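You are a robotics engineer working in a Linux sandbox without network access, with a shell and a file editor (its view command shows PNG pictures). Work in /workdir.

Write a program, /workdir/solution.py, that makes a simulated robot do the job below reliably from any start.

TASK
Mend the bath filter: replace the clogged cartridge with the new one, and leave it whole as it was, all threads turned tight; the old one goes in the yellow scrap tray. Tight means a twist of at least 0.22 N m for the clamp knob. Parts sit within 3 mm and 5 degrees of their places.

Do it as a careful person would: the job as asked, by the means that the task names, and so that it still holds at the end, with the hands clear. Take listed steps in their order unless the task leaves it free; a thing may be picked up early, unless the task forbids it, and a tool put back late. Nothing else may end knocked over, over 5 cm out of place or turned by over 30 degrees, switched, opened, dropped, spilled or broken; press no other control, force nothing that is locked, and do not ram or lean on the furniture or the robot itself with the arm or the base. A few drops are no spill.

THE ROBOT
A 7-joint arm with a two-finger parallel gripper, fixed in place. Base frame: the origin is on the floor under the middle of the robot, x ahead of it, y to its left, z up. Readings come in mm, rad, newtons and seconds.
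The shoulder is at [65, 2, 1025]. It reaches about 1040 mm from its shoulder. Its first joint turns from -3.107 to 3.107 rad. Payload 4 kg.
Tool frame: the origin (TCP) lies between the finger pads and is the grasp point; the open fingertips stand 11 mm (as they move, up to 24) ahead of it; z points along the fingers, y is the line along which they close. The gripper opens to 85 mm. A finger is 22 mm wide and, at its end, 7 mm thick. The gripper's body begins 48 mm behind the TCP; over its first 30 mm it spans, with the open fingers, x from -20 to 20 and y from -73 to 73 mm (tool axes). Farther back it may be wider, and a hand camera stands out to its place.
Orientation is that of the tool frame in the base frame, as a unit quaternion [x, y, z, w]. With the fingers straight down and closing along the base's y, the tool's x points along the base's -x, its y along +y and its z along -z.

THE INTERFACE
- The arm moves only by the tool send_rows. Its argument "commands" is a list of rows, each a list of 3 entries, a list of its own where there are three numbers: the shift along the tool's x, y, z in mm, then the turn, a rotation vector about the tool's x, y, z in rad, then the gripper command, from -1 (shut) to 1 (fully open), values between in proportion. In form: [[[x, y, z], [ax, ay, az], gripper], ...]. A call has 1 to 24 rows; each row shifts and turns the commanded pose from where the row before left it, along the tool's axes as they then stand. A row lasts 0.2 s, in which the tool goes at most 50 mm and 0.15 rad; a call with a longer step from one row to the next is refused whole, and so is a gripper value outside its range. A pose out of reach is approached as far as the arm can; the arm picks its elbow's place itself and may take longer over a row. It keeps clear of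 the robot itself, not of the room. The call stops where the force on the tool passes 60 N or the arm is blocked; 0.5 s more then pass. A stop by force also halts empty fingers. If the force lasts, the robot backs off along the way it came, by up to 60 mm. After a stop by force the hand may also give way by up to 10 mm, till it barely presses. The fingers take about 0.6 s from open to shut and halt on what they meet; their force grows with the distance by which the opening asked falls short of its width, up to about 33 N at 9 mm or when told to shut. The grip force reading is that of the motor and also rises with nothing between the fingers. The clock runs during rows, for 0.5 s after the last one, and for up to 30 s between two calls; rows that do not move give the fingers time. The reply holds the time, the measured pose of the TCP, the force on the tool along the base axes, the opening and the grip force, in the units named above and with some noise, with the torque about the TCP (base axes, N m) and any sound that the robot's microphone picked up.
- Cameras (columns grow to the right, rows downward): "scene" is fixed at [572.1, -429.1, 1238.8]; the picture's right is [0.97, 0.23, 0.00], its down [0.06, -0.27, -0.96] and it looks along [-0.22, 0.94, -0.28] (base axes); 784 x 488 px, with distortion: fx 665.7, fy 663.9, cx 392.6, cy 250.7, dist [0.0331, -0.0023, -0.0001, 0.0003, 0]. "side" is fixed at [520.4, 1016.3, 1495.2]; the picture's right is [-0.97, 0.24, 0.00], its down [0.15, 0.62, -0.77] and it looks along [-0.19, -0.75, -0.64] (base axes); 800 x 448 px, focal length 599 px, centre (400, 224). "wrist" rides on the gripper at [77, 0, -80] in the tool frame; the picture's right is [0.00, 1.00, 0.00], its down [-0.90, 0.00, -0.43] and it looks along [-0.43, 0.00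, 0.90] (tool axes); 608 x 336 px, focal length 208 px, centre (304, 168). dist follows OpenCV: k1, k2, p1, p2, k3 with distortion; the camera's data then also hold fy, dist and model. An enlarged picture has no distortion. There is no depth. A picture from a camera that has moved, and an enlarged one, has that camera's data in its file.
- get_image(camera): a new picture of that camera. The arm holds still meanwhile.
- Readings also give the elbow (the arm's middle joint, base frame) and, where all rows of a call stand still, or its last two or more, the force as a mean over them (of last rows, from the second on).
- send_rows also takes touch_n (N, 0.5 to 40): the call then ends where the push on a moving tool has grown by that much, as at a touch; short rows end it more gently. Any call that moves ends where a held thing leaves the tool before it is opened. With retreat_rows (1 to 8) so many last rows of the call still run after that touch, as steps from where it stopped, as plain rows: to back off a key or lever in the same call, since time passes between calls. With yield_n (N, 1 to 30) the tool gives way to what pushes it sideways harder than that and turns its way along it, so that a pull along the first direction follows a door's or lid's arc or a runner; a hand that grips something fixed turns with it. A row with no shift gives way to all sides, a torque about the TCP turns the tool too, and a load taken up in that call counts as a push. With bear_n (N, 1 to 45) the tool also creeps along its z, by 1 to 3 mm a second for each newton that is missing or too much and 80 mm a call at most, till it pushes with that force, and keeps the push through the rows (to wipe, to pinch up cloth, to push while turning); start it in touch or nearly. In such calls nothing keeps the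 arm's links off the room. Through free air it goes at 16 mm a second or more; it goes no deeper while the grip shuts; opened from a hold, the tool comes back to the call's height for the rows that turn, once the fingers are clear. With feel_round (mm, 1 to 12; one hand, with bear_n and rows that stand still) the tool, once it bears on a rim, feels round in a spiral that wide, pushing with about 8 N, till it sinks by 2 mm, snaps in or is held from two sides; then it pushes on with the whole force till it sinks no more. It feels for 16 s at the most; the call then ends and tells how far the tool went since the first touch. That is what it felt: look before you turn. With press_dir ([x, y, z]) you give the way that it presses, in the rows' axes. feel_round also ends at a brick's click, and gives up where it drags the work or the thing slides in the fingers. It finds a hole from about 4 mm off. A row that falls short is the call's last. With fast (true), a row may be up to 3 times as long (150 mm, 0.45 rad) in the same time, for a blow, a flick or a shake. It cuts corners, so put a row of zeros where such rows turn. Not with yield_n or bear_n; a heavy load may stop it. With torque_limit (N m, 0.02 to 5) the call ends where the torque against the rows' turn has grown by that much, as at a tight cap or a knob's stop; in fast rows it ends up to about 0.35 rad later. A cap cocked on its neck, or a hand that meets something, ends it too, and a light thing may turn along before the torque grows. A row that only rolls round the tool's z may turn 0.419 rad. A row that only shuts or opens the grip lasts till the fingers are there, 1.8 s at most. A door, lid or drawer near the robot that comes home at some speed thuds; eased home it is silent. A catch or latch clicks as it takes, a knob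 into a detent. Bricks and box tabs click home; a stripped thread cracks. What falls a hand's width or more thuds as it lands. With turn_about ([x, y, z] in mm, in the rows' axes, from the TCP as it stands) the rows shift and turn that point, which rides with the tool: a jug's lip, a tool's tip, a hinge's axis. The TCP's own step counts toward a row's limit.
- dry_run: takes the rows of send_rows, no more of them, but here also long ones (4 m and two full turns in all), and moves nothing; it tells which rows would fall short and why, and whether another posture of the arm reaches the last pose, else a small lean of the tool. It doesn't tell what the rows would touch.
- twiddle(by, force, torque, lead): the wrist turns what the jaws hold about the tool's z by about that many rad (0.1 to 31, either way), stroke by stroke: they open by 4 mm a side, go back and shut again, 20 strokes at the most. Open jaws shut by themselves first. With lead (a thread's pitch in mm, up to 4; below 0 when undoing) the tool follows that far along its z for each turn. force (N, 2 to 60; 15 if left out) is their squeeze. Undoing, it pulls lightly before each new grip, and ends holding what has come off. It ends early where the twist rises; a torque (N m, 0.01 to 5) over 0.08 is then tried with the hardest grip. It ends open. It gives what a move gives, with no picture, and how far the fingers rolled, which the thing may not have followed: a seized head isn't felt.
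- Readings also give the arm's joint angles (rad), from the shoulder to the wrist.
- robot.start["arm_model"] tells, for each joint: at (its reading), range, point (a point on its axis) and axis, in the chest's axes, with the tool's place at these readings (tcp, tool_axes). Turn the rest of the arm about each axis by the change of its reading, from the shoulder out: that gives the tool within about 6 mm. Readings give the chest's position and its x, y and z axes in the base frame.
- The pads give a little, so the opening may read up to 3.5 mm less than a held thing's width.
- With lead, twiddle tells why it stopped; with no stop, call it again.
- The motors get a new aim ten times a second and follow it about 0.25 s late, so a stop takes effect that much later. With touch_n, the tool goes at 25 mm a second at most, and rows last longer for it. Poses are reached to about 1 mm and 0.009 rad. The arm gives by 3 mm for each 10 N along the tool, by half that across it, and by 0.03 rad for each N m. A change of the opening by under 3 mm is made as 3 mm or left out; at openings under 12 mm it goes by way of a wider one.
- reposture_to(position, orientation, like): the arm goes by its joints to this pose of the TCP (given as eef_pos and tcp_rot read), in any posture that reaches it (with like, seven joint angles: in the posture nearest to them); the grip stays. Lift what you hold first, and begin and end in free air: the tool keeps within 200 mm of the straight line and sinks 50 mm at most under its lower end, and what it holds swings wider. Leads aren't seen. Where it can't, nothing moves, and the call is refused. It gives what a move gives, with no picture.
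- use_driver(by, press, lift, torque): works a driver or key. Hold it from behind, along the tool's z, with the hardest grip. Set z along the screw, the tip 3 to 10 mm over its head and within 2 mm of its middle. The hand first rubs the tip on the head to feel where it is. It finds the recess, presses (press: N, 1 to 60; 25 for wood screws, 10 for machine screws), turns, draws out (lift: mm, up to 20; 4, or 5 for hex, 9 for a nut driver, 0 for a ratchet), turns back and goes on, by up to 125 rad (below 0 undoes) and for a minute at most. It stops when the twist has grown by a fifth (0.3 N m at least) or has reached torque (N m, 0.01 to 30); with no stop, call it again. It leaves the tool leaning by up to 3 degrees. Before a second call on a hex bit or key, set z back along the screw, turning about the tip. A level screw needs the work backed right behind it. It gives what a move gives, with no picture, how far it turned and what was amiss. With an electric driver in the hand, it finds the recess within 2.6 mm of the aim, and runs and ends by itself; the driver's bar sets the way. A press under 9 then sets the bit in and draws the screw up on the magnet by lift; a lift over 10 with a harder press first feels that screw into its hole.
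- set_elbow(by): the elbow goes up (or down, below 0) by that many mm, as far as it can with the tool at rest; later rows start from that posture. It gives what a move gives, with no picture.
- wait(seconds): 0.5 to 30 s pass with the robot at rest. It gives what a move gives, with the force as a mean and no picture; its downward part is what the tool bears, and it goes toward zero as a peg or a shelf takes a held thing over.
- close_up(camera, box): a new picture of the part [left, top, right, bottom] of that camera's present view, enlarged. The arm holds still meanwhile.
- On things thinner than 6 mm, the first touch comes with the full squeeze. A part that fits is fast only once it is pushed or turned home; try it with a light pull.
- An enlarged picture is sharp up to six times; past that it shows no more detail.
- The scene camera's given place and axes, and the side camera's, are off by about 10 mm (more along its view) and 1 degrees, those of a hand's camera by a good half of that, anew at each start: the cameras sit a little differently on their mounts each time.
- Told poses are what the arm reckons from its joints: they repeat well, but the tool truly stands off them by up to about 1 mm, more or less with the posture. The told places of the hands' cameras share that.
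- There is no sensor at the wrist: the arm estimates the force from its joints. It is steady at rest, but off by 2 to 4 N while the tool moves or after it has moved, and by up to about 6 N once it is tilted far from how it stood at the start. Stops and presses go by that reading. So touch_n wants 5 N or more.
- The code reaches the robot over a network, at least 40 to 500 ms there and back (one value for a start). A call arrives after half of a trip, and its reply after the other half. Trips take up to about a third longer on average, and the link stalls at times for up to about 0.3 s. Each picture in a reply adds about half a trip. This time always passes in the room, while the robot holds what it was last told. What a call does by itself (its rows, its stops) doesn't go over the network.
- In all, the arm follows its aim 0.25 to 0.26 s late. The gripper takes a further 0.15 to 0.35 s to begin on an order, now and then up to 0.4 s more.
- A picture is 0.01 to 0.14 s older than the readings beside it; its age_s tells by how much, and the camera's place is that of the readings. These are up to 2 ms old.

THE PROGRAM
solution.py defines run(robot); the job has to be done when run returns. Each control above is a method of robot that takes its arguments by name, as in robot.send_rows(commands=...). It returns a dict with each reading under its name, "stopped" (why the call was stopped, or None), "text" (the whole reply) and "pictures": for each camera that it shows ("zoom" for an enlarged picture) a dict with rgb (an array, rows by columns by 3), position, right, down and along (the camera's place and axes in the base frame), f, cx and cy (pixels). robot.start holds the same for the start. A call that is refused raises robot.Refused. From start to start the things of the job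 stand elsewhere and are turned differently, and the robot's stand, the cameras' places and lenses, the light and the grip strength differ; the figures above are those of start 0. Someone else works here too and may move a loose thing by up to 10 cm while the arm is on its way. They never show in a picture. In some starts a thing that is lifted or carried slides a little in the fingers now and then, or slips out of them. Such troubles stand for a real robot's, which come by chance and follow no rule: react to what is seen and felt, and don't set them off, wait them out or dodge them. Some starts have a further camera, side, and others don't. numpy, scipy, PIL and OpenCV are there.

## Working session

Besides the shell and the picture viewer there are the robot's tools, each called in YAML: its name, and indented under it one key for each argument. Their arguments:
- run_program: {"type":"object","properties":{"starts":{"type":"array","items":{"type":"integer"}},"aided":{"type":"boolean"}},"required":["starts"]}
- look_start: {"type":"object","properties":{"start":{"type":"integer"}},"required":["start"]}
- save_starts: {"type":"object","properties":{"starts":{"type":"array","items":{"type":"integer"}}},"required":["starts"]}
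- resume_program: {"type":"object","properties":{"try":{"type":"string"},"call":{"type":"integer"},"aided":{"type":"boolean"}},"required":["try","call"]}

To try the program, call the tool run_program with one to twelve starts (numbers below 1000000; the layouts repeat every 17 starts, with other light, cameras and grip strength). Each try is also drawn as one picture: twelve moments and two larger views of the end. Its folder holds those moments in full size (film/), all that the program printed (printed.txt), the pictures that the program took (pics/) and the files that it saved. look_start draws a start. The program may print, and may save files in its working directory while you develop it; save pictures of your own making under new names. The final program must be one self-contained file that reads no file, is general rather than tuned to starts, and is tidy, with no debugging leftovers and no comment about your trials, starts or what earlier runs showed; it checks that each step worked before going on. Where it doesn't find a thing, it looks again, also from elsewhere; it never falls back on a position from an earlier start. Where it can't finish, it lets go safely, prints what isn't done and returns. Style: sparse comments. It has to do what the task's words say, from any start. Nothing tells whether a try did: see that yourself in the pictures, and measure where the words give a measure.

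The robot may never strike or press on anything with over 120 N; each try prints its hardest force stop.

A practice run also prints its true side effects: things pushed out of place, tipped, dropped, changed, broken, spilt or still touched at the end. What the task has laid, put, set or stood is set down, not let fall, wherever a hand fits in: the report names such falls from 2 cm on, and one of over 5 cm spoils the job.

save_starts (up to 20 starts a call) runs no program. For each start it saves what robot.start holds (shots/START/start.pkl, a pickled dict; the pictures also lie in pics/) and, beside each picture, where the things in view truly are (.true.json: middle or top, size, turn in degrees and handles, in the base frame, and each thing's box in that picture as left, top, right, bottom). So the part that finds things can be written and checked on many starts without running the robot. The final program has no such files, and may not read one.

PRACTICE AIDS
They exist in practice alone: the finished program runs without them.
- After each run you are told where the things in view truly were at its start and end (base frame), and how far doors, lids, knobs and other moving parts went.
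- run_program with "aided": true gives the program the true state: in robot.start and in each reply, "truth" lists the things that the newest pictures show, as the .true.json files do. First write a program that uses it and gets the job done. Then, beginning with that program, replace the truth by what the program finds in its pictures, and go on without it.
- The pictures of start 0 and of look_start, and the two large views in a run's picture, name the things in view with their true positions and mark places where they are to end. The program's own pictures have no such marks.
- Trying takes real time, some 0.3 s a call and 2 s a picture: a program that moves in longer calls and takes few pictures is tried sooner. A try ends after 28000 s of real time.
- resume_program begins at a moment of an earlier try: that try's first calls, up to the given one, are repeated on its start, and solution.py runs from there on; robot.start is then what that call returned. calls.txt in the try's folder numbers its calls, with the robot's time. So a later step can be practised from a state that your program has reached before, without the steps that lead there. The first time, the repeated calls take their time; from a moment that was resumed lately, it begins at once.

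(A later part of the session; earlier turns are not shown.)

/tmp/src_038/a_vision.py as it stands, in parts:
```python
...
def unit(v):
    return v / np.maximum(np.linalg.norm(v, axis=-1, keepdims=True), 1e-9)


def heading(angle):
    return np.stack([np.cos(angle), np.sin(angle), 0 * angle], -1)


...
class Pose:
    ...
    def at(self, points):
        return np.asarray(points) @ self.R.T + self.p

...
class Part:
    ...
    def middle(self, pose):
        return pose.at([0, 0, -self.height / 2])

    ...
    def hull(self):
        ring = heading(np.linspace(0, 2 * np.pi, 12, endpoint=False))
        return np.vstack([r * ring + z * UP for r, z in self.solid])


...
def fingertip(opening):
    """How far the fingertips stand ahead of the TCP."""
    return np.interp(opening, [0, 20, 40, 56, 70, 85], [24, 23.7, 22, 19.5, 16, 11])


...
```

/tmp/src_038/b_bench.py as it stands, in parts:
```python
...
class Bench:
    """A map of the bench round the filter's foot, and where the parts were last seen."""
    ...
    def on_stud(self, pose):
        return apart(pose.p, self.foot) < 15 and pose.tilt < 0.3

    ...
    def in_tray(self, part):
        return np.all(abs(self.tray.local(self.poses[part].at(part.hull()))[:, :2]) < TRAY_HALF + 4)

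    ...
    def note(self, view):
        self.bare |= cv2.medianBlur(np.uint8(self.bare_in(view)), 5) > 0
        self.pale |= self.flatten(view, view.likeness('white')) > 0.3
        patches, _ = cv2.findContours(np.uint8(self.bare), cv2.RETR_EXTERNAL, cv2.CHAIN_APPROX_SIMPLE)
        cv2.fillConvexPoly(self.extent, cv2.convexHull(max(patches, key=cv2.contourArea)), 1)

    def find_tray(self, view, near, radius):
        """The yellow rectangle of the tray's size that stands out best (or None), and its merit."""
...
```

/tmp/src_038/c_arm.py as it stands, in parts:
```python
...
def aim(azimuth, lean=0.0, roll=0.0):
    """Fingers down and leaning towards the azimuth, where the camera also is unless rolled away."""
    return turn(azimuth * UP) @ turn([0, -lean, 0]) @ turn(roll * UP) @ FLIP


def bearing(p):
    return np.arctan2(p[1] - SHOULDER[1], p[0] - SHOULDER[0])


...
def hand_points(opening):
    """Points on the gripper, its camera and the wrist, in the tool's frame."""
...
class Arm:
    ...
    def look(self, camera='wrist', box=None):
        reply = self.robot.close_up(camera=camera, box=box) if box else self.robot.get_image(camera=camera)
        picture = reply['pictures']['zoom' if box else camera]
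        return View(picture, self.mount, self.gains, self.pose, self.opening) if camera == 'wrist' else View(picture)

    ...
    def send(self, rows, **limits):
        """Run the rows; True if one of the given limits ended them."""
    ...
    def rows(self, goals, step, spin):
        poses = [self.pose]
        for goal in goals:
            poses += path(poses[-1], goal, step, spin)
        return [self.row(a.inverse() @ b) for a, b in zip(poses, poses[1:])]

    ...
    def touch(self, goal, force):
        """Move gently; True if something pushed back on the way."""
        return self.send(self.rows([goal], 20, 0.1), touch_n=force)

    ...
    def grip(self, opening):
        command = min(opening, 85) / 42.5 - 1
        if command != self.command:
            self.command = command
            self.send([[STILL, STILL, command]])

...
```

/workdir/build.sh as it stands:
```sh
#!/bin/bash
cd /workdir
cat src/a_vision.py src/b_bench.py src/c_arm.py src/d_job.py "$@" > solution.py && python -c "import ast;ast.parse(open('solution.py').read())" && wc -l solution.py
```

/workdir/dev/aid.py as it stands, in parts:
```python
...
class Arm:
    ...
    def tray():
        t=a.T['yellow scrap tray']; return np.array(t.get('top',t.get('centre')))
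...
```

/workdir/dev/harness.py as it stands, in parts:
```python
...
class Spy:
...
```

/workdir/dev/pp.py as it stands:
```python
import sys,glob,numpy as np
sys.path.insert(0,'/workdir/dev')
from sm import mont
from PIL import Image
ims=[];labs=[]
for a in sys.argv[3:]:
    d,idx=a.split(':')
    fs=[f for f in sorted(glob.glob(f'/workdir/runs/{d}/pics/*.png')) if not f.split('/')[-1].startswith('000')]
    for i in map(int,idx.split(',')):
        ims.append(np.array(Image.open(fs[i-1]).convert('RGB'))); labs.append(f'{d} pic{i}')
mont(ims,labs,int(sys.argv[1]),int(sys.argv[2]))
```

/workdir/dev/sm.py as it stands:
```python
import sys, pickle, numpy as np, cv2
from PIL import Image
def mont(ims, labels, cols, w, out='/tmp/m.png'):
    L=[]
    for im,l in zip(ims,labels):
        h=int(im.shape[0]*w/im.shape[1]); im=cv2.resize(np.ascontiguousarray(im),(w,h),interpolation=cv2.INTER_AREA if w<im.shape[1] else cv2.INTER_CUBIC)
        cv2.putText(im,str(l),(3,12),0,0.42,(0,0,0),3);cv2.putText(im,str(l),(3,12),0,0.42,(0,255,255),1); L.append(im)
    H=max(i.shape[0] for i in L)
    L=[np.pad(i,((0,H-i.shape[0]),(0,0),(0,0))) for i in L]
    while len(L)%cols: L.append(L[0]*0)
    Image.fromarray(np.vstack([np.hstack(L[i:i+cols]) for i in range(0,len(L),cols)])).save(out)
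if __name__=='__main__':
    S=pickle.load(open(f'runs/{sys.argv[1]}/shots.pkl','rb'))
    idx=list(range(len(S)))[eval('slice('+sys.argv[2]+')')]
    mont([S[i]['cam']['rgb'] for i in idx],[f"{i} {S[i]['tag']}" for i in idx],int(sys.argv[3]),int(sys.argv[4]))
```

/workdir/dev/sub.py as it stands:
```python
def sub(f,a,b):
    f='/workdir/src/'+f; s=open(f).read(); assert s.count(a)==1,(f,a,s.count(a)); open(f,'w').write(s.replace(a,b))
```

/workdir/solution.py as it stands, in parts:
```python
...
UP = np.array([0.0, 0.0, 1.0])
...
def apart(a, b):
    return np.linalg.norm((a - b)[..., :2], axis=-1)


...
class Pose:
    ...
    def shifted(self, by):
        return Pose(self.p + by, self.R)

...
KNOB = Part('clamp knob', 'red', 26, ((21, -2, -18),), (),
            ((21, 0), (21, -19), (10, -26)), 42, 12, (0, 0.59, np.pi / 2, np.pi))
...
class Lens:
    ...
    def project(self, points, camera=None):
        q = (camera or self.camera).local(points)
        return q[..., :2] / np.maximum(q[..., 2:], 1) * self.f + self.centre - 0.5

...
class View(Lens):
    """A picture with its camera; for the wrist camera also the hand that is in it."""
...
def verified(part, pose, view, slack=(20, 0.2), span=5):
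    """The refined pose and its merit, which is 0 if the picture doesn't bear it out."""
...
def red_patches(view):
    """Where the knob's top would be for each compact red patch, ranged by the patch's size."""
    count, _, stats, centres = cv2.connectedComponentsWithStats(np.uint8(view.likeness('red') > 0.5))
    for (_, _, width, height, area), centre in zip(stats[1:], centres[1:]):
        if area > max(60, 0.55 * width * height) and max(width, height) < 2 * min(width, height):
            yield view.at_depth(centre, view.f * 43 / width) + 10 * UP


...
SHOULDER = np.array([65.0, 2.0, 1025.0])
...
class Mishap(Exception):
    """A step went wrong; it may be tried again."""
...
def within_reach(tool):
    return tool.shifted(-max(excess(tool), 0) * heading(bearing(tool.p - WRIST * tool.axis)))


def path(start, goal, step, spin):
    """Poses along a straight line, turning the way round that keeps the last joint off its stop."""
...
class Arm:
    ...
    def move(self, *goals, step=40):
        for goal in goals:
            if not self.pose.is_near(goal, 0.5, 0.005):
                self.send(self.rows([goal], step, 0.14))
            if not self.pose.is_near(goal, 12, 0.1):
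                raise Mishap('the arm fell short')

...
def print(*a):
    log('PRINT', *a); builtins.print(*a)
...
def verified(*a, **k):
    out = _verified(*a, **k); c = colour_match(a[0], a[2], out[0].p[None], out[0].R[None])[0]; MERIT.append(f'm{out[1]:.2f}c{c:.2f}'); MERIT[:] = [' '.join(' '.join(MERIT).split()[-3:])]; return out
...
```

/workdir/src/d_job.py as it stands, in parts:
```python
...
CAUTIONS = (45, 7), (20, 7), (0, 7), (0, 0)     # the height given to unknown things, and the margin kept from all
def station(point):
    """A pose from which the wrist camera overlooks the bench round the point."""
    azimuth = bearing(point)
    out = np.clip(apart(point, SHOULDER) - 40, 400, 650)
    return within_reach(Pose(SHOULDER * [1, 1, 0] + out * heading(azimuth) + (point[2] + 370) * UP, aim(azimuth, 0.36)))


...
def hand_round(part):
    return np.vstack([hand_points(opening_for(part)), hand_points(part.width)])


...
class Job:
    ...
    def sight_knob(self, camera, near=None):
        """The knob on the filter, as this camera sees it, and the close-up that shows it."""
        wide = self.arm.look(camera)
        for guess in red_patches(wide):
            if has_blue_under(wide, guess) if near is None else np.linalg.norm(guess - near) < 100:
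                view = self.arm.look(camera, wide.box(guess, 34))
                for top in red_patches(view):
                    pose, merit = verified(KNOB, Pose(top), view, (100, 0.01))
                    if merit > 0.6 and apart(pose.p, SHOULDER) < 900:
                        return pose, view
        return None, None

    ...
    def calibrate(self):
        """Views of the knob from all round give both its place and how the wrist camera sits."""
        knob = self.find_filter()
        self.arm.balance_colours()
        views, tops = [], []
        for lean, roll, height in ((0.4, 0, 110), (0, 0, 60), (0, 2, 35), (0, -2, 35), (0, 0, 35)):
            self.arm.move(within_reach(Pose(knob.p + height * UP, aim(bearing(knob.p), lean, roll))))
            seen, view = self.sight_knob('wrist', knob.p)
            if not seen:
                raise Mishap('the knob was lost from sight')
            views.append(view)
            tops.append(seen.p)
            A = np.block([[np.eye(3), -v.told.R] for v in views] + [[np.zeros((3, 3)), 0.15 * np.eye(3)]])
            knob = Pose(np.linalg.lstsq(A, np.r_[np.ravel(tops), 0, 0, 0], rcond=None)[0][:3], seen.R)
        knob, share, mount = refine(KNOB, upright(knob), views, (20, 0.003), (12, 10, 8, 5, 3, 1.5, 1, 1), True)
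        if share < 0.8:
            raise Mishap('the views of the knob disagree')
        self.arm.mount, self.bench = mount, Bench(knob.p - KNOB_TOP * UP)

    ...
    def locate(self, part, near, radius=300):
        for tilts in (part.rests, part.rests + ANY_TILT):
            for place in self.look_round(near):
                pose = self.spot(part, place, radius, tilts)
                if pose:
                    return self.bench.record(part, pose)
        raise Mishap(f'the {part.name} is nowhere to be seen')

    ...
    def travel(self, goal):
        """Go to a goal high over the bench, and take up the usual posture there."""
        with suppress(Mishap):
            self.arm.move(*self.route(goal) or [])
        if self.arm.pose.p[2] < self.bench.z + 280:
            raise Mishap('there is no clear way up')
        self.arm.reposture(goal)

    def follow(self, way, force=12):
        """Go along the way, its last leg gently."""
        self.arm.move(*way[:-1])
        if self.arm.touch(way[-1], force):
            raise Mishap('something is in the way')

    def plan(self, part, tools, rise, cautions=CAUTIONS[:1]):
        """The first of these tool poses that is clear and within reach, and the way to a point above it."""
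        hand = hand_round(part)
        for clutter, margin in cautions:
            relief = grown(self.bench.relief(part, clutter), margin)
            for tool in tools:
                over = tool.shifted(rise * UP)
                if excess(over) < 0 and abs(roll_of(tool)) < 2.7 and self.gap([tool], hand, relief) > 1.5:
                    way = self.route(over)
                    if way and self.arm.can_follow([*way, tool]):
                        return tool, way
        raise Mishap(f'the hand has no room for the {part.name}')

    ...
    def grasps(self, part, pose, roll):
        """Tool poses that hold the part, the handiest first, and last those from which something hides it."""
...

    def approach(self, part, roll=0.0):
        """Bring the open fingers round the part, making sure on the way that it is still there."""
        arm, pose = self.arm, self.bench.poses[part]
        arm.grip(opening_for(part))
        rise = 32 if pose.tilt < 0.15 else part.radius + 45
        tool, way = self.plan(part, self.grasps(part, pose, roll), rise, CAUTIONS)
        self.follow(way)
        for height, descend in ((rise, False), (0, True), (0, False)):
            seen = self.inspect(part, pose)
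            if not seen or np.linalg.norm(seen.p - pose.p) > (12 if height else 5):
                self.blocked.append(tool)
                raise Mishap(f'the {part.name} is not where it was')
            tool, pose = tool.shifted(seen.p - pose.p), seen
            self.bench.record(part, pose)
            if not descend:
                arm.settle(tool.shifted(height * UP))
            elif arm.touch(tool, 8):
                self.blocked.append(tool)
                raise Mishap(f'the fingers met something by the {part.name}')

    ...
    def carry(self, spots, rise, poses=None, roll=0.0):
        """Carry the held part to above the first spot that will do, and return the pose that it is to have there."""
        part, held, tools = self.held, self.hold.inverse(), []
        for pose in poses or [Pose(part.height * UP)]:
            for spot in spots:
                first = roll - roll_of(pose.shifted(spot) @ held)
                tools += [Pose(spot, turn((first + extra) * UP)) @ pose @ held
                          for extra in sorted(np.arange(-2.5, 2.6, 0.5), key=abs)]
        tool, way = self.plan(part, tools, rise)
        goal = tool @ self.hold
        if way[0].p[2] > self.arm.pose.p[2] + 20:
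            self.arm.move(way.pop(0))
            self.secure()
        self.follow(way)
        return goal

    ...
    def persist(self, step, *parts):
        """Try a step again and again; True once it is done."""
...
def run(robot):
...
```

```bash
cd /workdir; cat > /tmp/ed.py <<'EOF'
import sys; sys.path.insert(0,'/workdir/dev')
from sub import sub
sub('d_job.py', '''                    if merit > 0.6 and apart(pose.p, SHOULDER) < 900:
                        return pose, view
''', '''                    agrees = np.linalg.norm(pose.p - guess) < 0.3 * np.linalg.norm(pose.p - view.camera.p)
                    if merit > 0.6 and agrees and apart(pose.p, SHOULDER) < 900:
                        return pose, view
''')
sub('d_job.py', '''            if not seen:
                raise Mishap('the knob was lost from sight')
            views.append(view)
            tops.append(seen.p)
            A = np.block([[np.eye(3), -v.told.R] for v in views] + [[np.zeros((3, 3)), 0.15 * np.eye(3)]])
            knob = Pose(np.linalg.lstsq(A, np.r_[np.ravel(tops), 0, 0, 0], rcond=None)[0][:3], seen.R)
''', '''            if seen and np.linalg.norm(seen.p - knob.p) < 40:
                views.append(view)
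                tops.append(seen.p)
                A = np.block([[np.eye(3), -v.told.R] for v in views] + [[np.zeros((3, 3)), 0.15 * np.eye(3)]])
                knob = Pose(np.linalg.lstsq(A, np.r_[np.ravel(tops), 0, 0, 0], rcond=None)[0][:3], seen.R)
        self.arm.move(within_reach(self.arm.pose.shifted(100 * UP)))
        if len(views) < 4:
            raise Mishap('the knob was lost from sight')
''')
EOF
python /tmp/ed.py; ./build.sh
cat > dev/agree.py <<'EOF'
import sys, glob, json, numpy as np, re
from PIL import Image
from multiprocessing import Pool
exec(open('/workdir/solution.py').read())
def load(f):
    d=json.load(open(f[:-3]+'json')); d['rgb']=np.array(Image.open(f).convert('RGB')); return View(d)
def one(run):
    fs=[f for f in sorted(glob.glob(run+'/pics/*.png')) if not f.split('/')[-1].startswith('000')][:20]
    out=[]
    for a,b in zip(fs,fs[1:]):
        if 'zoom' in b and 'zoom' not in a:
            w,v=load(a),load(b)
            gs=list(red_patches(w))
            if not gs: continue
            g=min(gs,key=lambda g: np.linalg.norm(v.project(g)-v.size/2))
            for top in red_patches(v):
                pose,merit=verified(KNOB,Pose(top),v,(100,0.01))
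                if merit>0.6: out.append((run[-12:],a.split('/')[-1],round(float(np.linalg.norm(pose.p-g)/np.linalg.norm(pose.p-v.camera.p)),2), round(float(merit),2)))
    return out
if __name__=='__main__':
    runs=sorted(glob.glob('/workdir/runs/03[4-9]_*'))
    with Pool(8) as p: res=sum(p.map(one,runs),[])
    r=np.array([x[2] for x in res]); print(len(r), np.percentile(r,[50,90,99]))
    print([x for x in res if x[2]>0.2])
EOF
nproc; time python dev/agree.py
```

```text
1337 solution.py
2
507 [0.05   0.1    0.8438]
[('034_start505', '051_wrist.png', 0.96, 0.66), ('036_start617', '002_wrist.png', 0.21, 1.0), ('036_start619', '049_wrist.png', 0.87, 0.9), ('s/037_start7', '048_wrist.png', 0.91, 0.68), ('038_start702', '049_wrist.png', 0.59, 0.64), ('038_start709', '050_wrist.png', 0.96, 0.82), ('/039_start11', '027_scene.png', 0.86, 0.61), ('s/039_start7', '047_wrist.png', 0.91, 0.74)]
real	0m23.215s
user	0m44.320s
sys	0m1.378s
```

```bash
cd /workdir; for s in 4 402 11 2; do echo == $s; grep "^FOOT" runs/039_start$s/log.txt | cut -c1-200; grep -n "no room" runs/039_start$s/log.txt | head -1; awk '/no room/{f=1} f' runs/039_start$s/log.txt | grep -m2 "pic\|spot" | cut -c1-150;  awk '/no room/{f=1} f' runs/039_start$s/log.txt | grep -m1 "spot" | cut -c1-150; done; grep -n "^1[89][0-9] " runs/039_start4/calls.txt | head -12; python dev/pp.py 2 600 039_start4:46,47
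```

```text
== 4
FOOT [565.4, 383.0, 761.1] mount [-2.128, -1.515, 4.972, 0.004, 0.004, -0.006] gains [1.043, 1.031, 1.0] ERR [-0.6, 1.0, 1.1] tilt 0 yaw -45.0
267: !! approach the hand has no room for the clamp knob
   #180 pic40 {'camera': 'wrist'}
   #181 pic41 {'camera': 'wrist', 'box': [253, 125, 354, 181]}
 -> spot clamp knob P[387.4, 518.9, 789.9]/0.0 ERR [0.4, 1.9, -0.1] tilt 0 yaw -71.0 m0.79c1.00 m0.82c1.00 m0.78c1.00
== 402
FOOT [600.1, 346.4, 760.9] mount [-1.482, 1.344, 2.25, 0.006, -0.002, 0.001] gains [1.012, 1.008, 1.0] ERR [-0.9, 0.4, 0.9] tilt 0 yaw -45.0
833: !! approach the hand has no room for the clamp knob
   #529 pic137 {'camera': 'wrist'}
   #530 pic138 {'camera': 'wrist', 'box': [255, 120, 357, 176]}
 -> spot clamp knob P[414.2, 450.8, 786.4]/36.2 ERR [-1.6, 0.6, -4.1] tilt 35 yaw -6.0 m0.64c1.00 m0.56c1.00 m0.90c1.00
== 11
FOOT [602.1, 346.7, 762.4] mount [-1.668, 4.496, 8.61, -0.0, 0.001, -0.002] gains [1.064, 1.036, 1.0] ERR [1.1, -0.3, 0.4] tilt 0 yaw -66.0
1332: !! approach the hand has no room for the new cartridge
   #819 pic307 {'camera': 'wrist'}
   #820 pic308 {'camera': 'wrist', 'box': [240, 87, 382, 166]}
 -> spot new cartridge P[796.0, 282.2, 791.8]/90.6 ERR [0.2, -0.0, 4.2] tilt 90 yaw -53.0 m0.56c1.00 m1.00c1.00 m0.00c0.96
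== 2
FOOT [599.8, 347.5, 761.1] mount [1.814, 1.822, -0.491, 0.004, -0.002, 0.012] gains [1.066, 1.056, 1.0] ERR [-1.2, 0.5, 1.1] tilt 0 yaw -45.0
393: !! approach the hand has no room for the filter bowl
   #257 pic63 {'camera': 'wrist'}
   #258 pic64 {'camera': 'wrist', 'box': [195, 32, 368, 128]}
 -> spot filter bowl P[85.8, 865.4, 799.7]/89.1 ERR [-2.8, 1.1, -1.4] tilt 90 yaw -64.0 m0.00c0.92 m0.00c0.86 m0.00c0.62
180:180 237.0 s get_image
181:181 237.5 s close_up
182:182 239.4 s send_rows
183:183 240.3 s send_rows
184:184 241.1 s send_rows
185:185 241.9 s reposture_to
186:186 243.1 s send_rows
187:187 243.1 s get_image
188:188 243.7 s close_up
189:189 245.4 s send_rows
190:190 246.3 s reposture_to
191:191 247.5 s send_rows
```

```bash
cd /workdir; python dev/pp.py 3 520 039_start4:41 039_start402:138 039_start11:307
```

```text
(no output)
```

View /tmp/m.png

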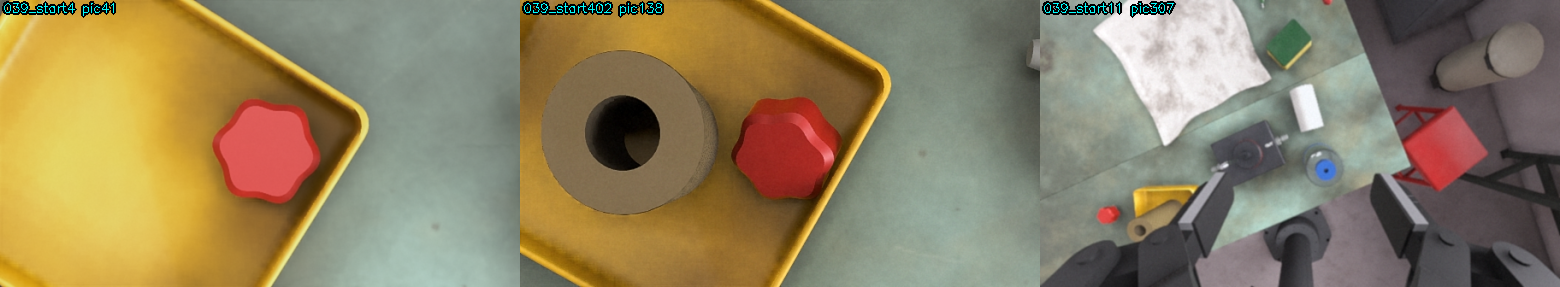

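```bash
cd /workdir; cp -r src /tmp/src_039b; cat > /tmp/ed.py <<'EOF'
import sys; sys.path.insert(0,'/workdir/dev')
from sub import sub
sub('d_job.py', '''    def approach(self, part, roll=0.0):
''', '''    def draw_out(self, part):
        """With the shut fingers on top of it, slide a cornered part a little way towards the open."""
        arm, bench, pose = self.arm, self.bench, self.bench.poses[part]
        top = np.r_[part.middle(pose)[:2], pose.at(part.hull())[:, 2].max()]
        way_out = bench.tray.p - top if bench.in_tray(part) else top - bench.foot
        turns = [aim(bearing(top), lean, roll) for lean in (0, 0.3, 0.6) for roll in (0, 0.8, -0.8, 1.6, -1.6)]
        arm.grip(0)
        tool, way = self.plan(part, [Pose(top - fingertip(0) * R[:, 2], R) for R in turns], 25, hand_points(0))
        self.follow(way)
        if arm.touch(tool.shifted(-15 * UP), 5):
            goal = arm.pose.shifted(30 * unit(way_out * [1, 1, 0]))
            arm.send(arm.rows([goal], 4, 0.1), bear_n=5, press_dir=(-arm.pose.R[2]).tolist())
        arm.move(arm.pose.shifted(40 * UP))

    def approach(self, part, roll=0.0):
''')
sub('d_job.py', '''    def plan(self, part, tools, rise, cautions=CAUTIONS[:1]):
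        """The first of these tool poses that is clear and within reach, and the way to a point above it."""
        hand = hand_round(part)
''', '''    def plan(self, part, tools, rise, hand, cautions=CAUTIONS[:1]):
        """The first of these tool poses that is clear and within reach, and the way to a point above it."""
''')
sub('d_job.py', "tool, way = self.plan(part, tools, rise)\n", "tool, way = self.plan(part, tools, rise, hand_round(part))\n")
sub('d_job.py', '''        tool, way = self.plan(part, self.grasps(part, pose, roll), rise, CAUTIONS)
''', '''        try:
            tool, way = self.plan(part, self.grasps(part, pose, roll), rise, hand_round(part), CAUTIONS)
        except Mishap:
            if part is KNOB and not self.bench.on_stud(pose):
                self.draw_out(part)
            raise
''')
sub('d_job.py', "25, hand_points(0))", "25, hand_points(0), CAUTIONS)") if 0 else None
EOF
python /tmp/ed.py
cat > dev/resume.py <<'EOF'


def run(robot):
    spy = Spy(robot)
    job = Job(spy); b = job.bench = Bench(np.array(FOOT)); job.arm.mount = np.array(MOUNT); job.arm.gains = np.array(GAINS)
    b.poses.update(POSES)
    across = heading(bearing(b.foot) + np.pi / 2); trays = []
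    for side in (0, 230, -230):
        job.travel(station(b.foot + side * across)); view = job.arm.look(); b.note(view); trays.append(b.find_tray(view, b.foot, 550))
    b.tray = max(trays, key=lambda f: f[1])[0]
    job.locate(KNOB, b.tray.p)
    try: job.persist(job.put_aside, KNOB)
    except Exception: builtins.print(traceback.format_exc()[-800:])
EOF
cat > /tmp/state.py <<'EOF'
FOOT, MOUNT, GAINS = [565.4, 383.0, 761.1], [-2.128, -1.515, 4.972, 0.004, 0.004, -0.006], [1.043, 1.031, 1.0]
POSES = {KNOB: Pose([387, 519, 790])}
EOF
./build.sh dev/harness.py dev/resume.py /tmp/state.py
```

```text
1446 solution.py
```

resume_program:
  try: "039_start4"
  call: 180
  aided: true

```text
start 4: the program ran to its end; ended at 545 s after 230 calls; force stops 0; side effects: bf knob is still touched; bf scrap is still touched; picture: runs/040_start4/film.png
truly, at the start (base frame, mm): new cartridge middle [719.0, 283.0, 810.0], turned -82.0 degrees; filter bowl middle [566.0, 382.0, 862.0], turned -45.0 degrees; clamp knob middle [566.0, 382.0, 941.0], turned -45.0 degrees; clogged cartridge middle [566.0, 382.0, 854.0], turned -45.0 degrees; yellow scrap tray top [337.0, 541.0, 764.0], turned -64.0 degrees; yellow scrap tray middle [337.0, 541.0, 777.0], turned -64.0 degrees
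truly, at the end (base frame, mm): new cartridge middle [719.0, 283.0, 810.0], turned -82.0 degrees; filter bowl middle [566.0, 382.0, 862.0], turned -45.0 degrees; clamp knob middle [220.0, 669.0, 780.0], turned -28.0 degrees; clogged cartridge middle [566.0, 383.0, 854.0], turned -45.0 degrees; yellow scrap tray top [160.0, 648.0, 774.0], turned -13.0 degrees; yellow scrap tray middle [162.0, 647.0, 787.0], turned -13.0 degrees; steel strip middle [241.0, 942.0, 761.0], turned 102.0 degrees; steel strip middle [254.0, 961.0, 761.0], turned 109.0 degrees; steel strip middle [219.0, 975.0, 761.0], turned 94.0 degrees; steel strip middle [274.0, 987.0, 761.0], turned 115.0 degrees; steel strip middle [203.0, 999.0, 761.0], turned 81.0 degrees; steel strip middle [346.0, 992.0, 761.0], turned 37.0 degrees; steel strip middle [358.0, 1030.0, 761.0], turned 23.0 degrees; steel strip middle [325.0, 1053.0, 761.0], turned 39.0 degrees; steel strip middle [364.0, 1056.0, 761.0], turned 27.0 degrees; filter base middle [566.0, 382.0, 850.0], turned -45.0 degrees
Mishap: the hand has no room for the clamp knob.
Mishap: the fingers met something by the clamp knob.
Mishap: the fingers met something by the clamp knob.
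Mishap: the fingers met something by the clamp knob.
Mishap: the fingers met something by the clamp knob.
Mishap: the clamp knob is not where it was.
Mishap: the fingers met something by the clamp knob.
Mishap: the fingers met something by the clamp knob.
Mishap: something is in the way.
Mishap: something is in the way of the clamp knob.
```

```bash
cd /workdir; grep -v "pic\|BASE" runs/040_start4/log.txt | cut -c1-200 | sed -n 12,75p
```

```text
   #14 send 12  t 255.3 [314.1, 505.8, 1130.2] F [0.7, 1.1, 1.0] -0.08 o 85.2 0.1 j [1.1, 0.3, -0.1, 1.2, 0.0, 1.2, -0.0] 
   #15 send 1  t 256.2 [316.1, 506.9, 1131.5] F [0.6, 0.3, 0.1] -0.03 o 85.2 0.1 j [1.0, 0.4, -0.1, 1.2, 0.0, 1.2, -0.0] 
   #16 repo 0 {'position': [315.62281568657386, 507.16744890624614, 1131.1]} t 257.1 [315.8, 506.9, 1131.7] F [1.0, 0.2, 0.7] -0.04 o 85.2 0.2 j [1.1, 0.4, -0.0, 1.2, -0.0, 1.2, 0.0] 
   #17 send 1  t 257.8 [315.5, 507.6, 1131.4] F [0.5, 1.2, 1.0] -0.08 o 85.2 0.0 j [1.1, 0.4, -0.0, 1.2, 0.0, 1.2, -0.0] 
 -> spot clamp knob P[387.4, 519.3, 789.9]/0.0 ERR [0.4, 2.3, -0.1] tilt 0 yaw -71.0 m1.00c1.00 m0.77c1.00 m0.77c1.00
take clamp knob
approach clamp knob
   #20 send 1  t 260.2 [315.4, 507.6, 1130.9] F [-0.1, 1.2, 0.8] -0.02 o 63.2 0.1 j [1.1, 0.4, -0.0, 1.2, 0.0, 1.2, -0.0] 
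   #21 send 1  t 261.7 [315.4, 507.6, 1130.9] F [-0.1, 1.1, 0.8] -0.01 o 0.0 33.5 j [1.1, 0.4, -0.0, 1.2, 0.0, 1.2, -0.0] 
   #22 dry every row is in reach
   #23 send 5  t 263.5 [387.5, 519.2, 959.9] F [0.1, 0.9, 0.0] 0.04 o 0.0 34.1 j [1.0, 0.8, 0.0, 0.9, -0.0, 1.4, 0.0] 
   #24 send 7 {'touch_n': 12} t 268.9 [387.3, 519.2, 839.2] F [-0.2, 0.9, 1.2] 0.2 o 0.0 34.0 j [1.0, 0.9, 0.0, 1.1, 0.0, 1.1, 0.0] 
   #25 send 3 {'touch_n': 5} t 271.0 [387.8, 519.3, 814.0] F [0.1, 0.3, 1.0] 0.1 o 0.0 33.6 j [1.0, 0.9, -0.0, 1.1, 0.0, 1.1, 0.0] stopped in row 3: the force on the tool changed by as much as was ask
   #26 send 8 {'bear_n': 5, 'press_dir': [-0.003685984549297791, 0.0025367422183380237, 0.9999899891783017]} t 273.2 [360.8, 531.7, 813.7] F [2.1, 0.8, 4.5] -0.01 o 0.0 31.5 j [1.1, 0.9, -0.0, 1.2, 0.
   #27 send 2  t 274.2 [359.5, 531.1, 850.9] F [0.0, 1.0, -1.1] -0.14 o 0.0 34.2 j [1.1, 0.9, -0.0, 1.1, 0.0, 1.1, -0.0] 
 !! approach the hand has no room for the clamp knob
 !! take the hand has no room for the clamp knob
PRINT Mishap: the hand has no room for the clamp knob.
recover clamp knob
   #28 send 1  t 275.5 [359.7, 531.1, 851.1] F [0.0, 1.0, -1.1] -0.14 o 63.2 0.1 j [1.1, 0.9, -0.0, 1.1, 0.0, 1.1, -0.0] 
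locate clamp knob [387.37, 519.27, 789.94]
   #29 send 3  t 276.7 [360.0, 531.7, 961.3] F [1.0, 0.2, 0.1] -0.03 o 63.2 0.0 j [1.0, 0.8, -0.0, 0.9, 0.0, 1.4, -0.0] 
   #30 send 5  t 278.3 [366.2, 485.4, 1130.5] F [2.1, 1.1, 0.0] 0.06 o 63.2 0.0 j [1.0, 0.4, -0.0, 1.2, 0.0, 1.2, 0.0] 
   #31 send 1  t 279.0 [366.5, 485.0, 1131.0] F [2.0, 0.5, 0.5] 0.12 o 63.2 0.0 j [1.0, 0.4, -0.0, 1.2, 0.0, 1.2, -0.0] 
   #32 repo 0 {'position': [366.2110269401717, 485.3200809386511, 1131.1]} t 279.8 [366.6, 484.9, 1131.0] F [2.0, 0.4, 0.5] 0.13 o 63.2 0.1 j [1.0, 0.4, -0.0, 1.2, 0.0, 1.2, -0.0] 
   #33 send 1  t 280.6 [366.4, 485.9, 1131.1] F [2.2, -0.2, 0.2] 0.17 o 63.2 0.1 j [1.0, 0.4, -0.0, 1.2, 0.0, 1.2, 0.0] 
   #34 send 1  t 281.8 [366.1, 485.8, 1131.6] F [1.9, 0.5, -0.6] -0.01 o 85.2 0.2 j [1.0, 0.4, -0.0, 1.2, 0.0, 1.2, 0.0] 
 -> spot clamp knob P[363.9, 532.3, 789.5]/0.0 ERR [0.9, 2.3, -0.5] tilt 0 yaw -71.0 m0.82c1.00 m0.78c1.00 m0.80c1.00
take clamp knob
approach clamp knob
   #37 send 1  t 284.0 [366.1, 485.8, 1131.7] F [2.0, 0.6, -0.6] -0.01 o 63.2 0.0 j [1.0, 0.4, -0.0, 1.2, 0.0, 1.2, 0.0] 
   #38 dry every row is in reach
   #39 send 5  t 285.7 [364.2, 532.5, 961.0] F [1.0, 2.0, 0.5] -0.04 o 63.2 0.0 j [1.1, 0.8, 0.0, 0.9, -0.0, 1.4, -0.4] 
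   #40 send 7 {'touch_n': 12} t 291.9 [363.2, 531.9, 822.9] F [-0.3, 0.7, 0.2] 0.07 o 63.2 0.1 j [1.1, 0.9, 0.1, 1.1, -0.1, 1.1, -0.4] 
 -> inspect clamp knob P[362.4, 530.6, 791.4]/1.4 ERR [-0.3, 0.7, 1.4] tilt 0 yaw -71.0 m0.78c1.00 m0.80c1.00 m0.92c0.96
   #42 send 1  t 292.8 [362.8, 531.0, 825.7] F [-0.4, 0.9, 0.1] -0.11 o 63.2 0.1 j [1.1, 0.9, 0.1, 1.2, -0.1, 1.1, -0.4] 
   #43 send 1  t 293.6 [362.1, 530.7, 823.9] F [-1.1, 1.0, -0.4] -0.03 o 63.2 0.0 j [1.1, 0.9, 0.1, 1.1, -0.1, 1.1, -0.4] 
 -> inspect clamp knob P[362.4, 530.4, 791.3]/1.6 ERR [-0.3, 0.5, 1.3] tilt 0 yaw -71.0 m0.80c1.00 m0.92c0.96 m0.91c0.96
   #45 send 2 {'touch_n': 8} t 295.4 [363.2, 530.2, 811.2] F [0.3, 0.7, -0.4] 0.02 o 63.2 0.0 j [1.1, 0.9, 0.1, 1.2, -0.1, 1.1, -0.4] stopped in row 2: the force on the tool changed by as much as was 
 !! approach the fingers met something by the clamp knob
 !! take the fingers met something by the clamp knob
PRINT Mishap: the fingers met something by the clamp knob.
recover clamp knob
locate clamp knob [362.4, 530.41, 791.28]
   #46 send 4  t 297.5 [362.1, 530.2, 960.5] F [1.5, 1.2, -0.2] -0.08 o 63.2 0.1 j [1.1, 0.8, 0.1, 0.9, -0.0, 1.4, -0.4] 
   #47 send 5  t 299.2 [343.1, 496.3, 1132.3] F [1.3, 0.6, 0.5] 0.07 o 63.2 0.1 j [1.0, 0.4, -0.1, 1.2, 0.0, 1.2, -0.0] 
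   #48 send 1  t 300.1 [343.4, 495.3, 1130.8] F [1.4, 1.2, 0.1] 0.05 o 63.2 0.0 j [1.0, 0.4, -0.1, 1.2, 0.0, 1.2, -0.0] 
   #49 repo 0 {'position': [342.7826759829974, 495.55572329772195, 1131.1]} t 301.7 [343.3, 495.4, 1130.7] F [1.4, 1.2, 0.1] 0.04 o 63.2 0.0 j [1.0, 0.4, -0.1, 1.2, 0.0, 1.2, -0.0] 
   #50 send 1  t 302.5 [342.3, 495.9, 1131.3] F [1.1, 1.4, 0.8] -0.02 o 63.2 0.2 j [1.0, 0.4, -0.1, 1.2, 0.0, 1.2, -0.0] 
   #51 send 1  t 303.7 [342.3, 495.9, 1131.3] F [1.2, 1.6, 0.7] 0.0 o 85.2 0.1 j [1.0, 0.4, -0.1, 1.2, 0.0, 1.2, -0.0] 
 -> spot clamp knob P[364.1, 533.7, 790.2]/0.0 ERR [0.1, 1.7, 0.2] tilt 0 yaw -71.0 m0.82c1.00 m0.82c1.00 m0.82c1.00
take clamp knob
approach clamp knob
   #54 send 1  t 306.2 [342.3, 495.9, 1131.2] F [1.2, 1.6, 0.6] -0.01 o 63.2 0.1 j [1.0, 0.4, -0.1, 1.2, 0.0, 1.2, -0.0] 
   #55 dry every row is in reach
   #56 send 8  t 308.7 [364.4, 532.8, 961.5] F [-0.7, 1.6, -0.1] 0.07 o 63.2 0.1 j [1.1, 0.8, 0.2, 0.9, -0.1, 1.4, -0.9] 
   #57 send 7 {'touch_n': 12} t 314.8 [364.1, 534.6, 823.2] F [0.6, 0.9, 1.0] 0.03 o 63.2 0.0 j [1.1, 0.9, 0.1, 1.1, -0.1, 1.1, -0.9] 
 -> inspect clamp knob P[362.9, 532.3, 791.3]/1.4 ERR [-0.8, 0.3, 1.3] tilt 0 yaw -71.0 m0.82c1.00 m0.82c1.00 m0.93c1.00
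   #59 send 1  t 315.8 [363.0, 532.0, 825.0] F [1.1, 0.9, 0.3] -0.03 o 63.2 0.0 j [1.1, 0.9, 0.1, 1.1, -0.1, 1.1, -0.9] 
 -> inspect clamp knob P[362.8, 532.6, 791.5]/1.8 ERR [-0.8, 0.6, 1.5] tilt 0 yaw -71.0 m0.82c1.00 m0.93c1.00 m0.95c1.00
   #61 send 2 {'touch_n': 8} t 317.5 [363.6, 532.6, 812.9] F [0.2, 0.6, 1.2] -0.05 o 63.2 1.0 j [1.1, 0.9, 0.1, 1.1, -0.1, 1.1, -0.9] stopped in row 2: the force on the tool changed by as much as was 
 !! approach the fingers met something by the clamp knob
 !! take the fingers met something by the clamp knob
PRINT Mishap: the fingers met something by the clamp knob.
```

View /workdir/runs/040_start4/film.png

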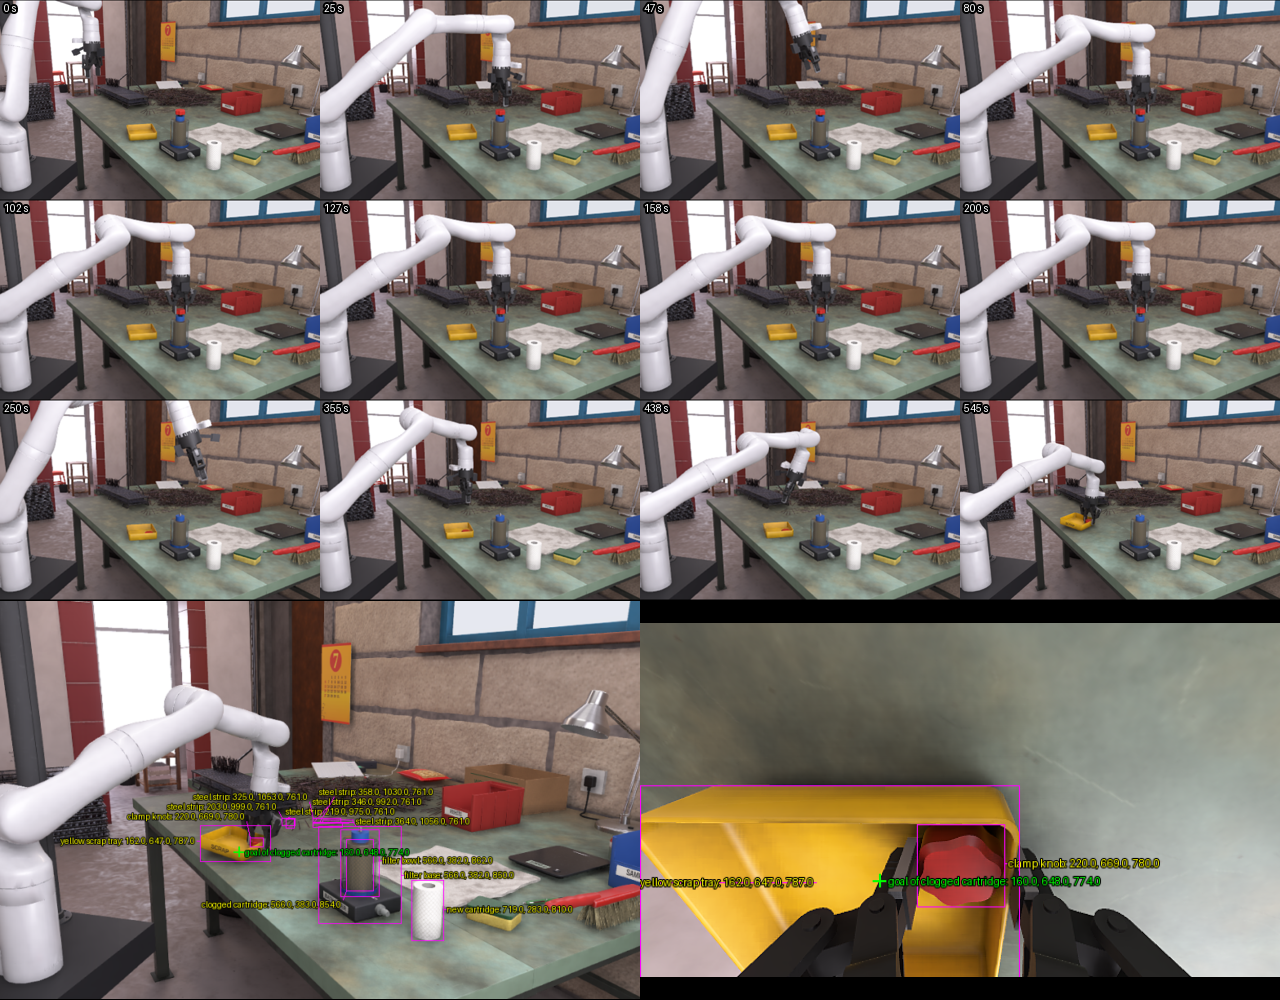

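```bash
cd /workdir; cp /tmp/src_039b/*.py src/; ./build.sh; n=$(grep -n "no clear way" runs/039_start5/log.txt | head -1 | cut -d: -f1); sed -n "$((n-40)),$((n+45))p" runs/039_start5/log.txt | grep -v "pic\|BASE" | cut -c1-190; grep "TRAY\|locate_tray" runs/039_start5/log.txt | cut -c1-120
```

```text
1337 solution.py
   #384 send 1  t 468.2 [315.1, 382.7, 787.6] F [-0.9, 0.4, 0.0] -0.21 o 63.2 0.1 j [1.1, 0.8, -0.3, 1.8, 0.8, 1.0, 0.7] 
   #385 send 1  t 469.0 [316.3, 383.2, 788.6] F [-0.7, 0.2, -0.4] -0.26 o 63.2 0.0 j [1.1, 0.8, -0.3, 1.7, 0.8, 1.0, 0.7] 
   #386 send 1  t 470.6 [315.4, 383.3, 788.3] F [0.3, 0.0, -0.6] -0.16 o 40.8 24.6 j [1.1, 0.8, -0.3, 1.7, 0.8, 1.0, 0.7] 
lift clamp knob
 -> check_hold clamp knob P[319.2, 381.1, 759.9]/176.7 ERR [-0.2, -0.4, -0.1] tilt 180 yaw 106.0 m0.37c0.67 m0.47c0.61 m0.00c0.17
   #388 send 2  t 471.8 [315.3, 383.0, 813.1] F [0.4, 0.4, -0.1] -0.01 o 40.8 25.0 j [1.1, 0.8, -0.3, 1.7, 0.8, 1.0, 0.7] 
secure
 -> check_hold clamp knob P[319.9, 380.5, 784.6]/177.4 ERR [0.3, 0.0, -0.4] tilt 180 yaw 106.0 m0.35c0.63 m0.37c0.68 m0.00c0.21
park
carry ([555.86, 193.95, 760.64] [611.86, 249.95, 760.64] [671.86, 257.95, 760.64]) 35 (P[-12.5, 3.5, 21.0]/90.0 P[-0.0, 0.0, 0.0]/180.0)
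   #390 dry every row is in reach
   #391 send 5  t 473.8 [314.9, 382.4, 989.3] F [-0.4, 0.3, -0.2] -0.13 o 40.8 24.9 j [1.0, 0.5, -0.4, 1.5, 0.6, 1.4, 1.0] 
secure
 -> check_hold clamp knob P[319.9, 379.4, 960.2]/178.4 ERR [0.1, -0.9, -0.8] tilt 180 yaw 106.0 m0.51c0.70 m0.51c0.68 m0.00c0.00
   #393 send 20  t 479.2 [541.9, 188.8, 988.2] F [-2.6, 0.4, -1.0] -0.32 o 40.8 25.0 j [-0.5, 0.7, -1.3, 2.4, -0.7, -0.9, 0.9] 
   #394 send 9 {'touch_n': 12} t 486.3 [541.4, 189.1, 823.0] F [-3.4, 0.0, 0.0] -0.13 o 40.8 24.7 j [-0.2, 1.2, -0.9, 2.5, -0.2, -1.5, 0.8] 
 -> carry clamp knob P[568.2, 198.1, 781.6]/90.0 ERR [-0.1, -2.1, -35.4] tilt 92 yaw -68.0
 -> check_hold clamp knob P[570.8, 199.4, 811.3]/95.8 ERR [2.5, -0.8, -4.4] tilt 92 yaw -68.0 m0.52c0.69 m0.58c0.77 m0.40c0.79
   #396 send 1  t 487.3 [538.2, 187.4, 819.8] F [-3.6, 0.2, 0.3] -0.2 o 40.8 25.2 j [-0.2, 1.3, -0.8, 2.5, -0.1, -1.7, 0.8] 
   #397 send 1  t 488.1 [538.0, 187.3, 819.8] F [-3.8, -1.3, -0.1] -0.11 o 40.8 24.7 j [-0.2, 1.4, -0.8, 2.5, -0.1, -1.7, 0.8] 
   #398 send 1 {'touch_n': 8} t 489.4 [537.2, 187.2, 801.5] F [-2.4, -0.8, 0.6] -0.22 o 40.8 24.5 j [-0.2, 1.4, -0.8, 2.5, -0.0, -1.7, 0.8] 
 -> check_hold clamp knob P[567.5, 198.0, 793.1]/91.1 ERR [3.2, -0.2, -3.6] tilt 86 yaw -74.0 m0.55c0.75 m0.00c0.77 m0.00c0.75
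   #400 send 1  t 490.4 [538.1, 187.5, 802.1] F [-2.1, -1.2, 0.2] -0.07 o 40.8 24.8 j [-0.2, 1.4, -0.8, 2.5, 0.0, -1.7, 0.8] 
   #401 send 1  t 491.1 [538.0, 187.7, 802.1] F [-2.1, -1.2, 0.1] -0.08 o 40.8 24.9 j [-0.2, 1.4, -0.8, 2.5, 0.0, -1.7, 0.8] 
touch_down P[568.2, 198.1, 781.6]/90.0 5
   #402 send 1 {'touch_n': 6} t 492.4 [537.2, 187.4, 784.3] F [-1.9, -0.9, 3.3] -0.31 o 40.8 24.9 j [-0.2, 1.5, -0.7, 2.5, 0.1, -1.8, 0.8] 
 -> check_hold clamp knob P[567.7, 198.7, 777.1]/88.8 ERR [3.4, 0.5, -4.2] tilt 85 yaw -76.0 m0.54c0.73 m0.45c0.76 m0.00c0.56
 -> touch_down clamp knob True 
release
   #404 send 1  t 493.8 [537.3, 187.8, 782.6] F [-2.4, -1.2, -0.1] -0.28 o 63.2 0.1 j [-0.2, 1.5, -0.7, 2.5, 0.1, -1.8, 0.8] 
   #405 send 3  t 495.0 [537.1, 187.5, 822.7] F [-2.8, -0.4, 0.7] -0.34 o 63.2 0.1 j [-0.2, 1.4, -0.8, 2.5, -0.0, -1.7, 0.8] 
 -> inspect clamp knob P[568.2, 198.8, 777.4]/89.7 ERR [1.9, -0.6, -2.6] tilt 90 yaw -71.0 m0.45c0.76 m0.00c0.56 m0.50c0.77
   #407 send 4  t 496.3 [538.4, 187.5, 842.1] F [-2.1, -1.1, 0.0] -0.15 o 63.2 0.1 j [-0.3, 1.4, -1.0, 2.5, -0.1, -1.7, 1.0]  out of reach, approached as far as the arm can:row 1 (row 1: joi
 !! take there is no clear way up
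 !! refit_knob there is no clear way up
PRINT Mishap: there is no clear way up.
recover clamp knob
locate clamp knob [568.16, 198.8, 777.44]
   #408 send 3  t 497.9 [537.9, 187.4, 845.1] F [-2.1, -0.3, 0.0] -0.25 o 63.2 0.1 j [-0.4, 1.6, -1.2, 2.5, -0.1, -1.7, 1.3]  out of reach, approached as far as the arm can:row 1 (row 1: joi
 !! locate there is no clear way up
 !! recover there is no clear way up
PRINT Mishap: there is no clear way up.
recover clamp knob
locate clamp knob [568.16, 198.8, 777.44]
   #409 send 3  t 500.3 [540.2, 188.0, 854.7] F [-1.9, -1.5, 0.2] -0.21 o 63.2 0.1 j [-0.4, 1.9, -1.5, 2.5, -0.1, -1.8, 1.7]  out of reach, approached as far as the arm can:row 1 (row 1: joi
 !! locate there is no clear way up
 !! recover there is no clear way up
PRINT Mishap: there is no clear way up.
recover clamp knob
locate clamp knob [568.16, 198.8, 777.44]
   #410 send 3  t 501.1 [542.8, 188.5, 866.2] F [-2.7, -1.0, -0.2] -0.32 o 63.2 0.1 j [-0.4, 1.8, -1.5, 2.5, -0.2, -1.8, 1.7]  out of reach, approached as far as the arm can:row 1 (row 1: jo
 !! locate there is no clear way up
 !! recover there is no clear way up
PRINT Mishap: there is no clear way up.
recover clamp knob
locate clamp knob [568.16, 198.8, 777.44]
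   #411 send 3  t 501.8 [543.3, 189.9, 875.9] F [-2.8, -1.8, -0.5] -0.07 o 63.2 0.0 j [-0.4, 1.8, -1.5, 2.5, -0.2, -1.8, 1.6]  out of reach, approached as far as the arm can:row 1 (row 1: jo
 !! locate there is no clear way up
 !! recover there is no clear way up
PRINT Mishap: there is no clear way up.
recover clamp knob
locate clamp knob [568.16, 198.8, 777.44]
   #412 send 3  t 503.0 [543.5, 189.6, 960.9] F [-3.1, 0.1, 0.1] -0.36 o 63.2 0.0 j [-0.4, 1.3, -1.6, 2.5, -0.6, -1.7, 1.4] 
   #413 send 6  t 506.0 [531.3, 183.3, 1130.1] F [-2.3, 1.4, 0.6] -0.09 o 63.2 0.0 j [-0.4, 0.8, -1.9, 1.4, -2.0, -1.7, 2.3] 
   #414 send 1  t 507.5 [531.2, 184.4, 1130.9] F [-1.8, 1.1, 0.4] -0.06 o 63.2 0.1 j [-0.4, 0.8, -1.9, 1.4, -2.0, -1.7, 2.3] 
   #415 repo 0 {'position': [530.9033018572544, 184.23055178943056, 1130.6370462553214]} t 517.2 [531.5, 184.2, 1130.8] F [-1.7, -0.1, 0.6] -0.19 o 63.2 0.0 j [0.2, 0.2, -0.2, 1.4, 0.1, 1.2,
   #416 send 1  t 518.0 [530.4, 184.3, 1129.9] F [-2.1, 0.5, 0.7] -0.2 o 62.8 0.1 j [0.2, 0.2, -0.2, 1.4, 0.1, 1.2, -0.1] 
   #417 send 1  t 519.2 [530.3, 184.1, 1130.3] F [-2.1, 0.9, 0.9] -0.28 o 85.2 0.0 j [0.2, 0.2, -0.2, 1.4, 0.1, 1.2, -0.0] 
 -> spot clamp knob P[567.5, 199.7, 781.6]/91.6 ERR [1.2, 0.5, 2.0] tilt 90 yaw -71.0 m0.51c0.51 m0.69c0.91 m0.39c0.64
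refit_knob clamp knob
take clamp knob
approach clamp knob
   #420 send 1  t 521.0 [530.3, 184.1, 1130.3] F [-2.2, 0.8, 1.0] -0.28 o 63.2 0.1 j [0.2, 0.2, -0.2, 1.4, 0.1, 1.2, -0.0] 
   #421 dry would fall short: row 3, 4 (row 3: joint 6 at its end (1 is at the shoulder); short by 16.0 mm and 0.087 rad; another posture of the arm reaches the l
   #422 dry would fall short: row 3 (row 3: joint 6 at its end (1 is at the shoulder); short by 3.0 mm and 0.017 rad; another posture of the arm reaches the last 
   #423 dry every row is in reach
   #424 send 6  t 523.1 [564.7, 199.4, 960.4] F [-0.8, -0.2, 0.4] 0.06 o 63.2 0.0 j [0.3, 1.0, -0.1, 0.7, 0.1, 1.9, -0.1] 
TRAY P[279.9, 537.9, 760.6]/0.0 {'name': 'yellow scrap tray', 'centre': [279.0, 533.0, 777.0], 'size': [150.0, 140.0, 35
locate_tray [279.86, 537.95, 760.64]
locate_tray [243.86, 581.95, 760.64]
```

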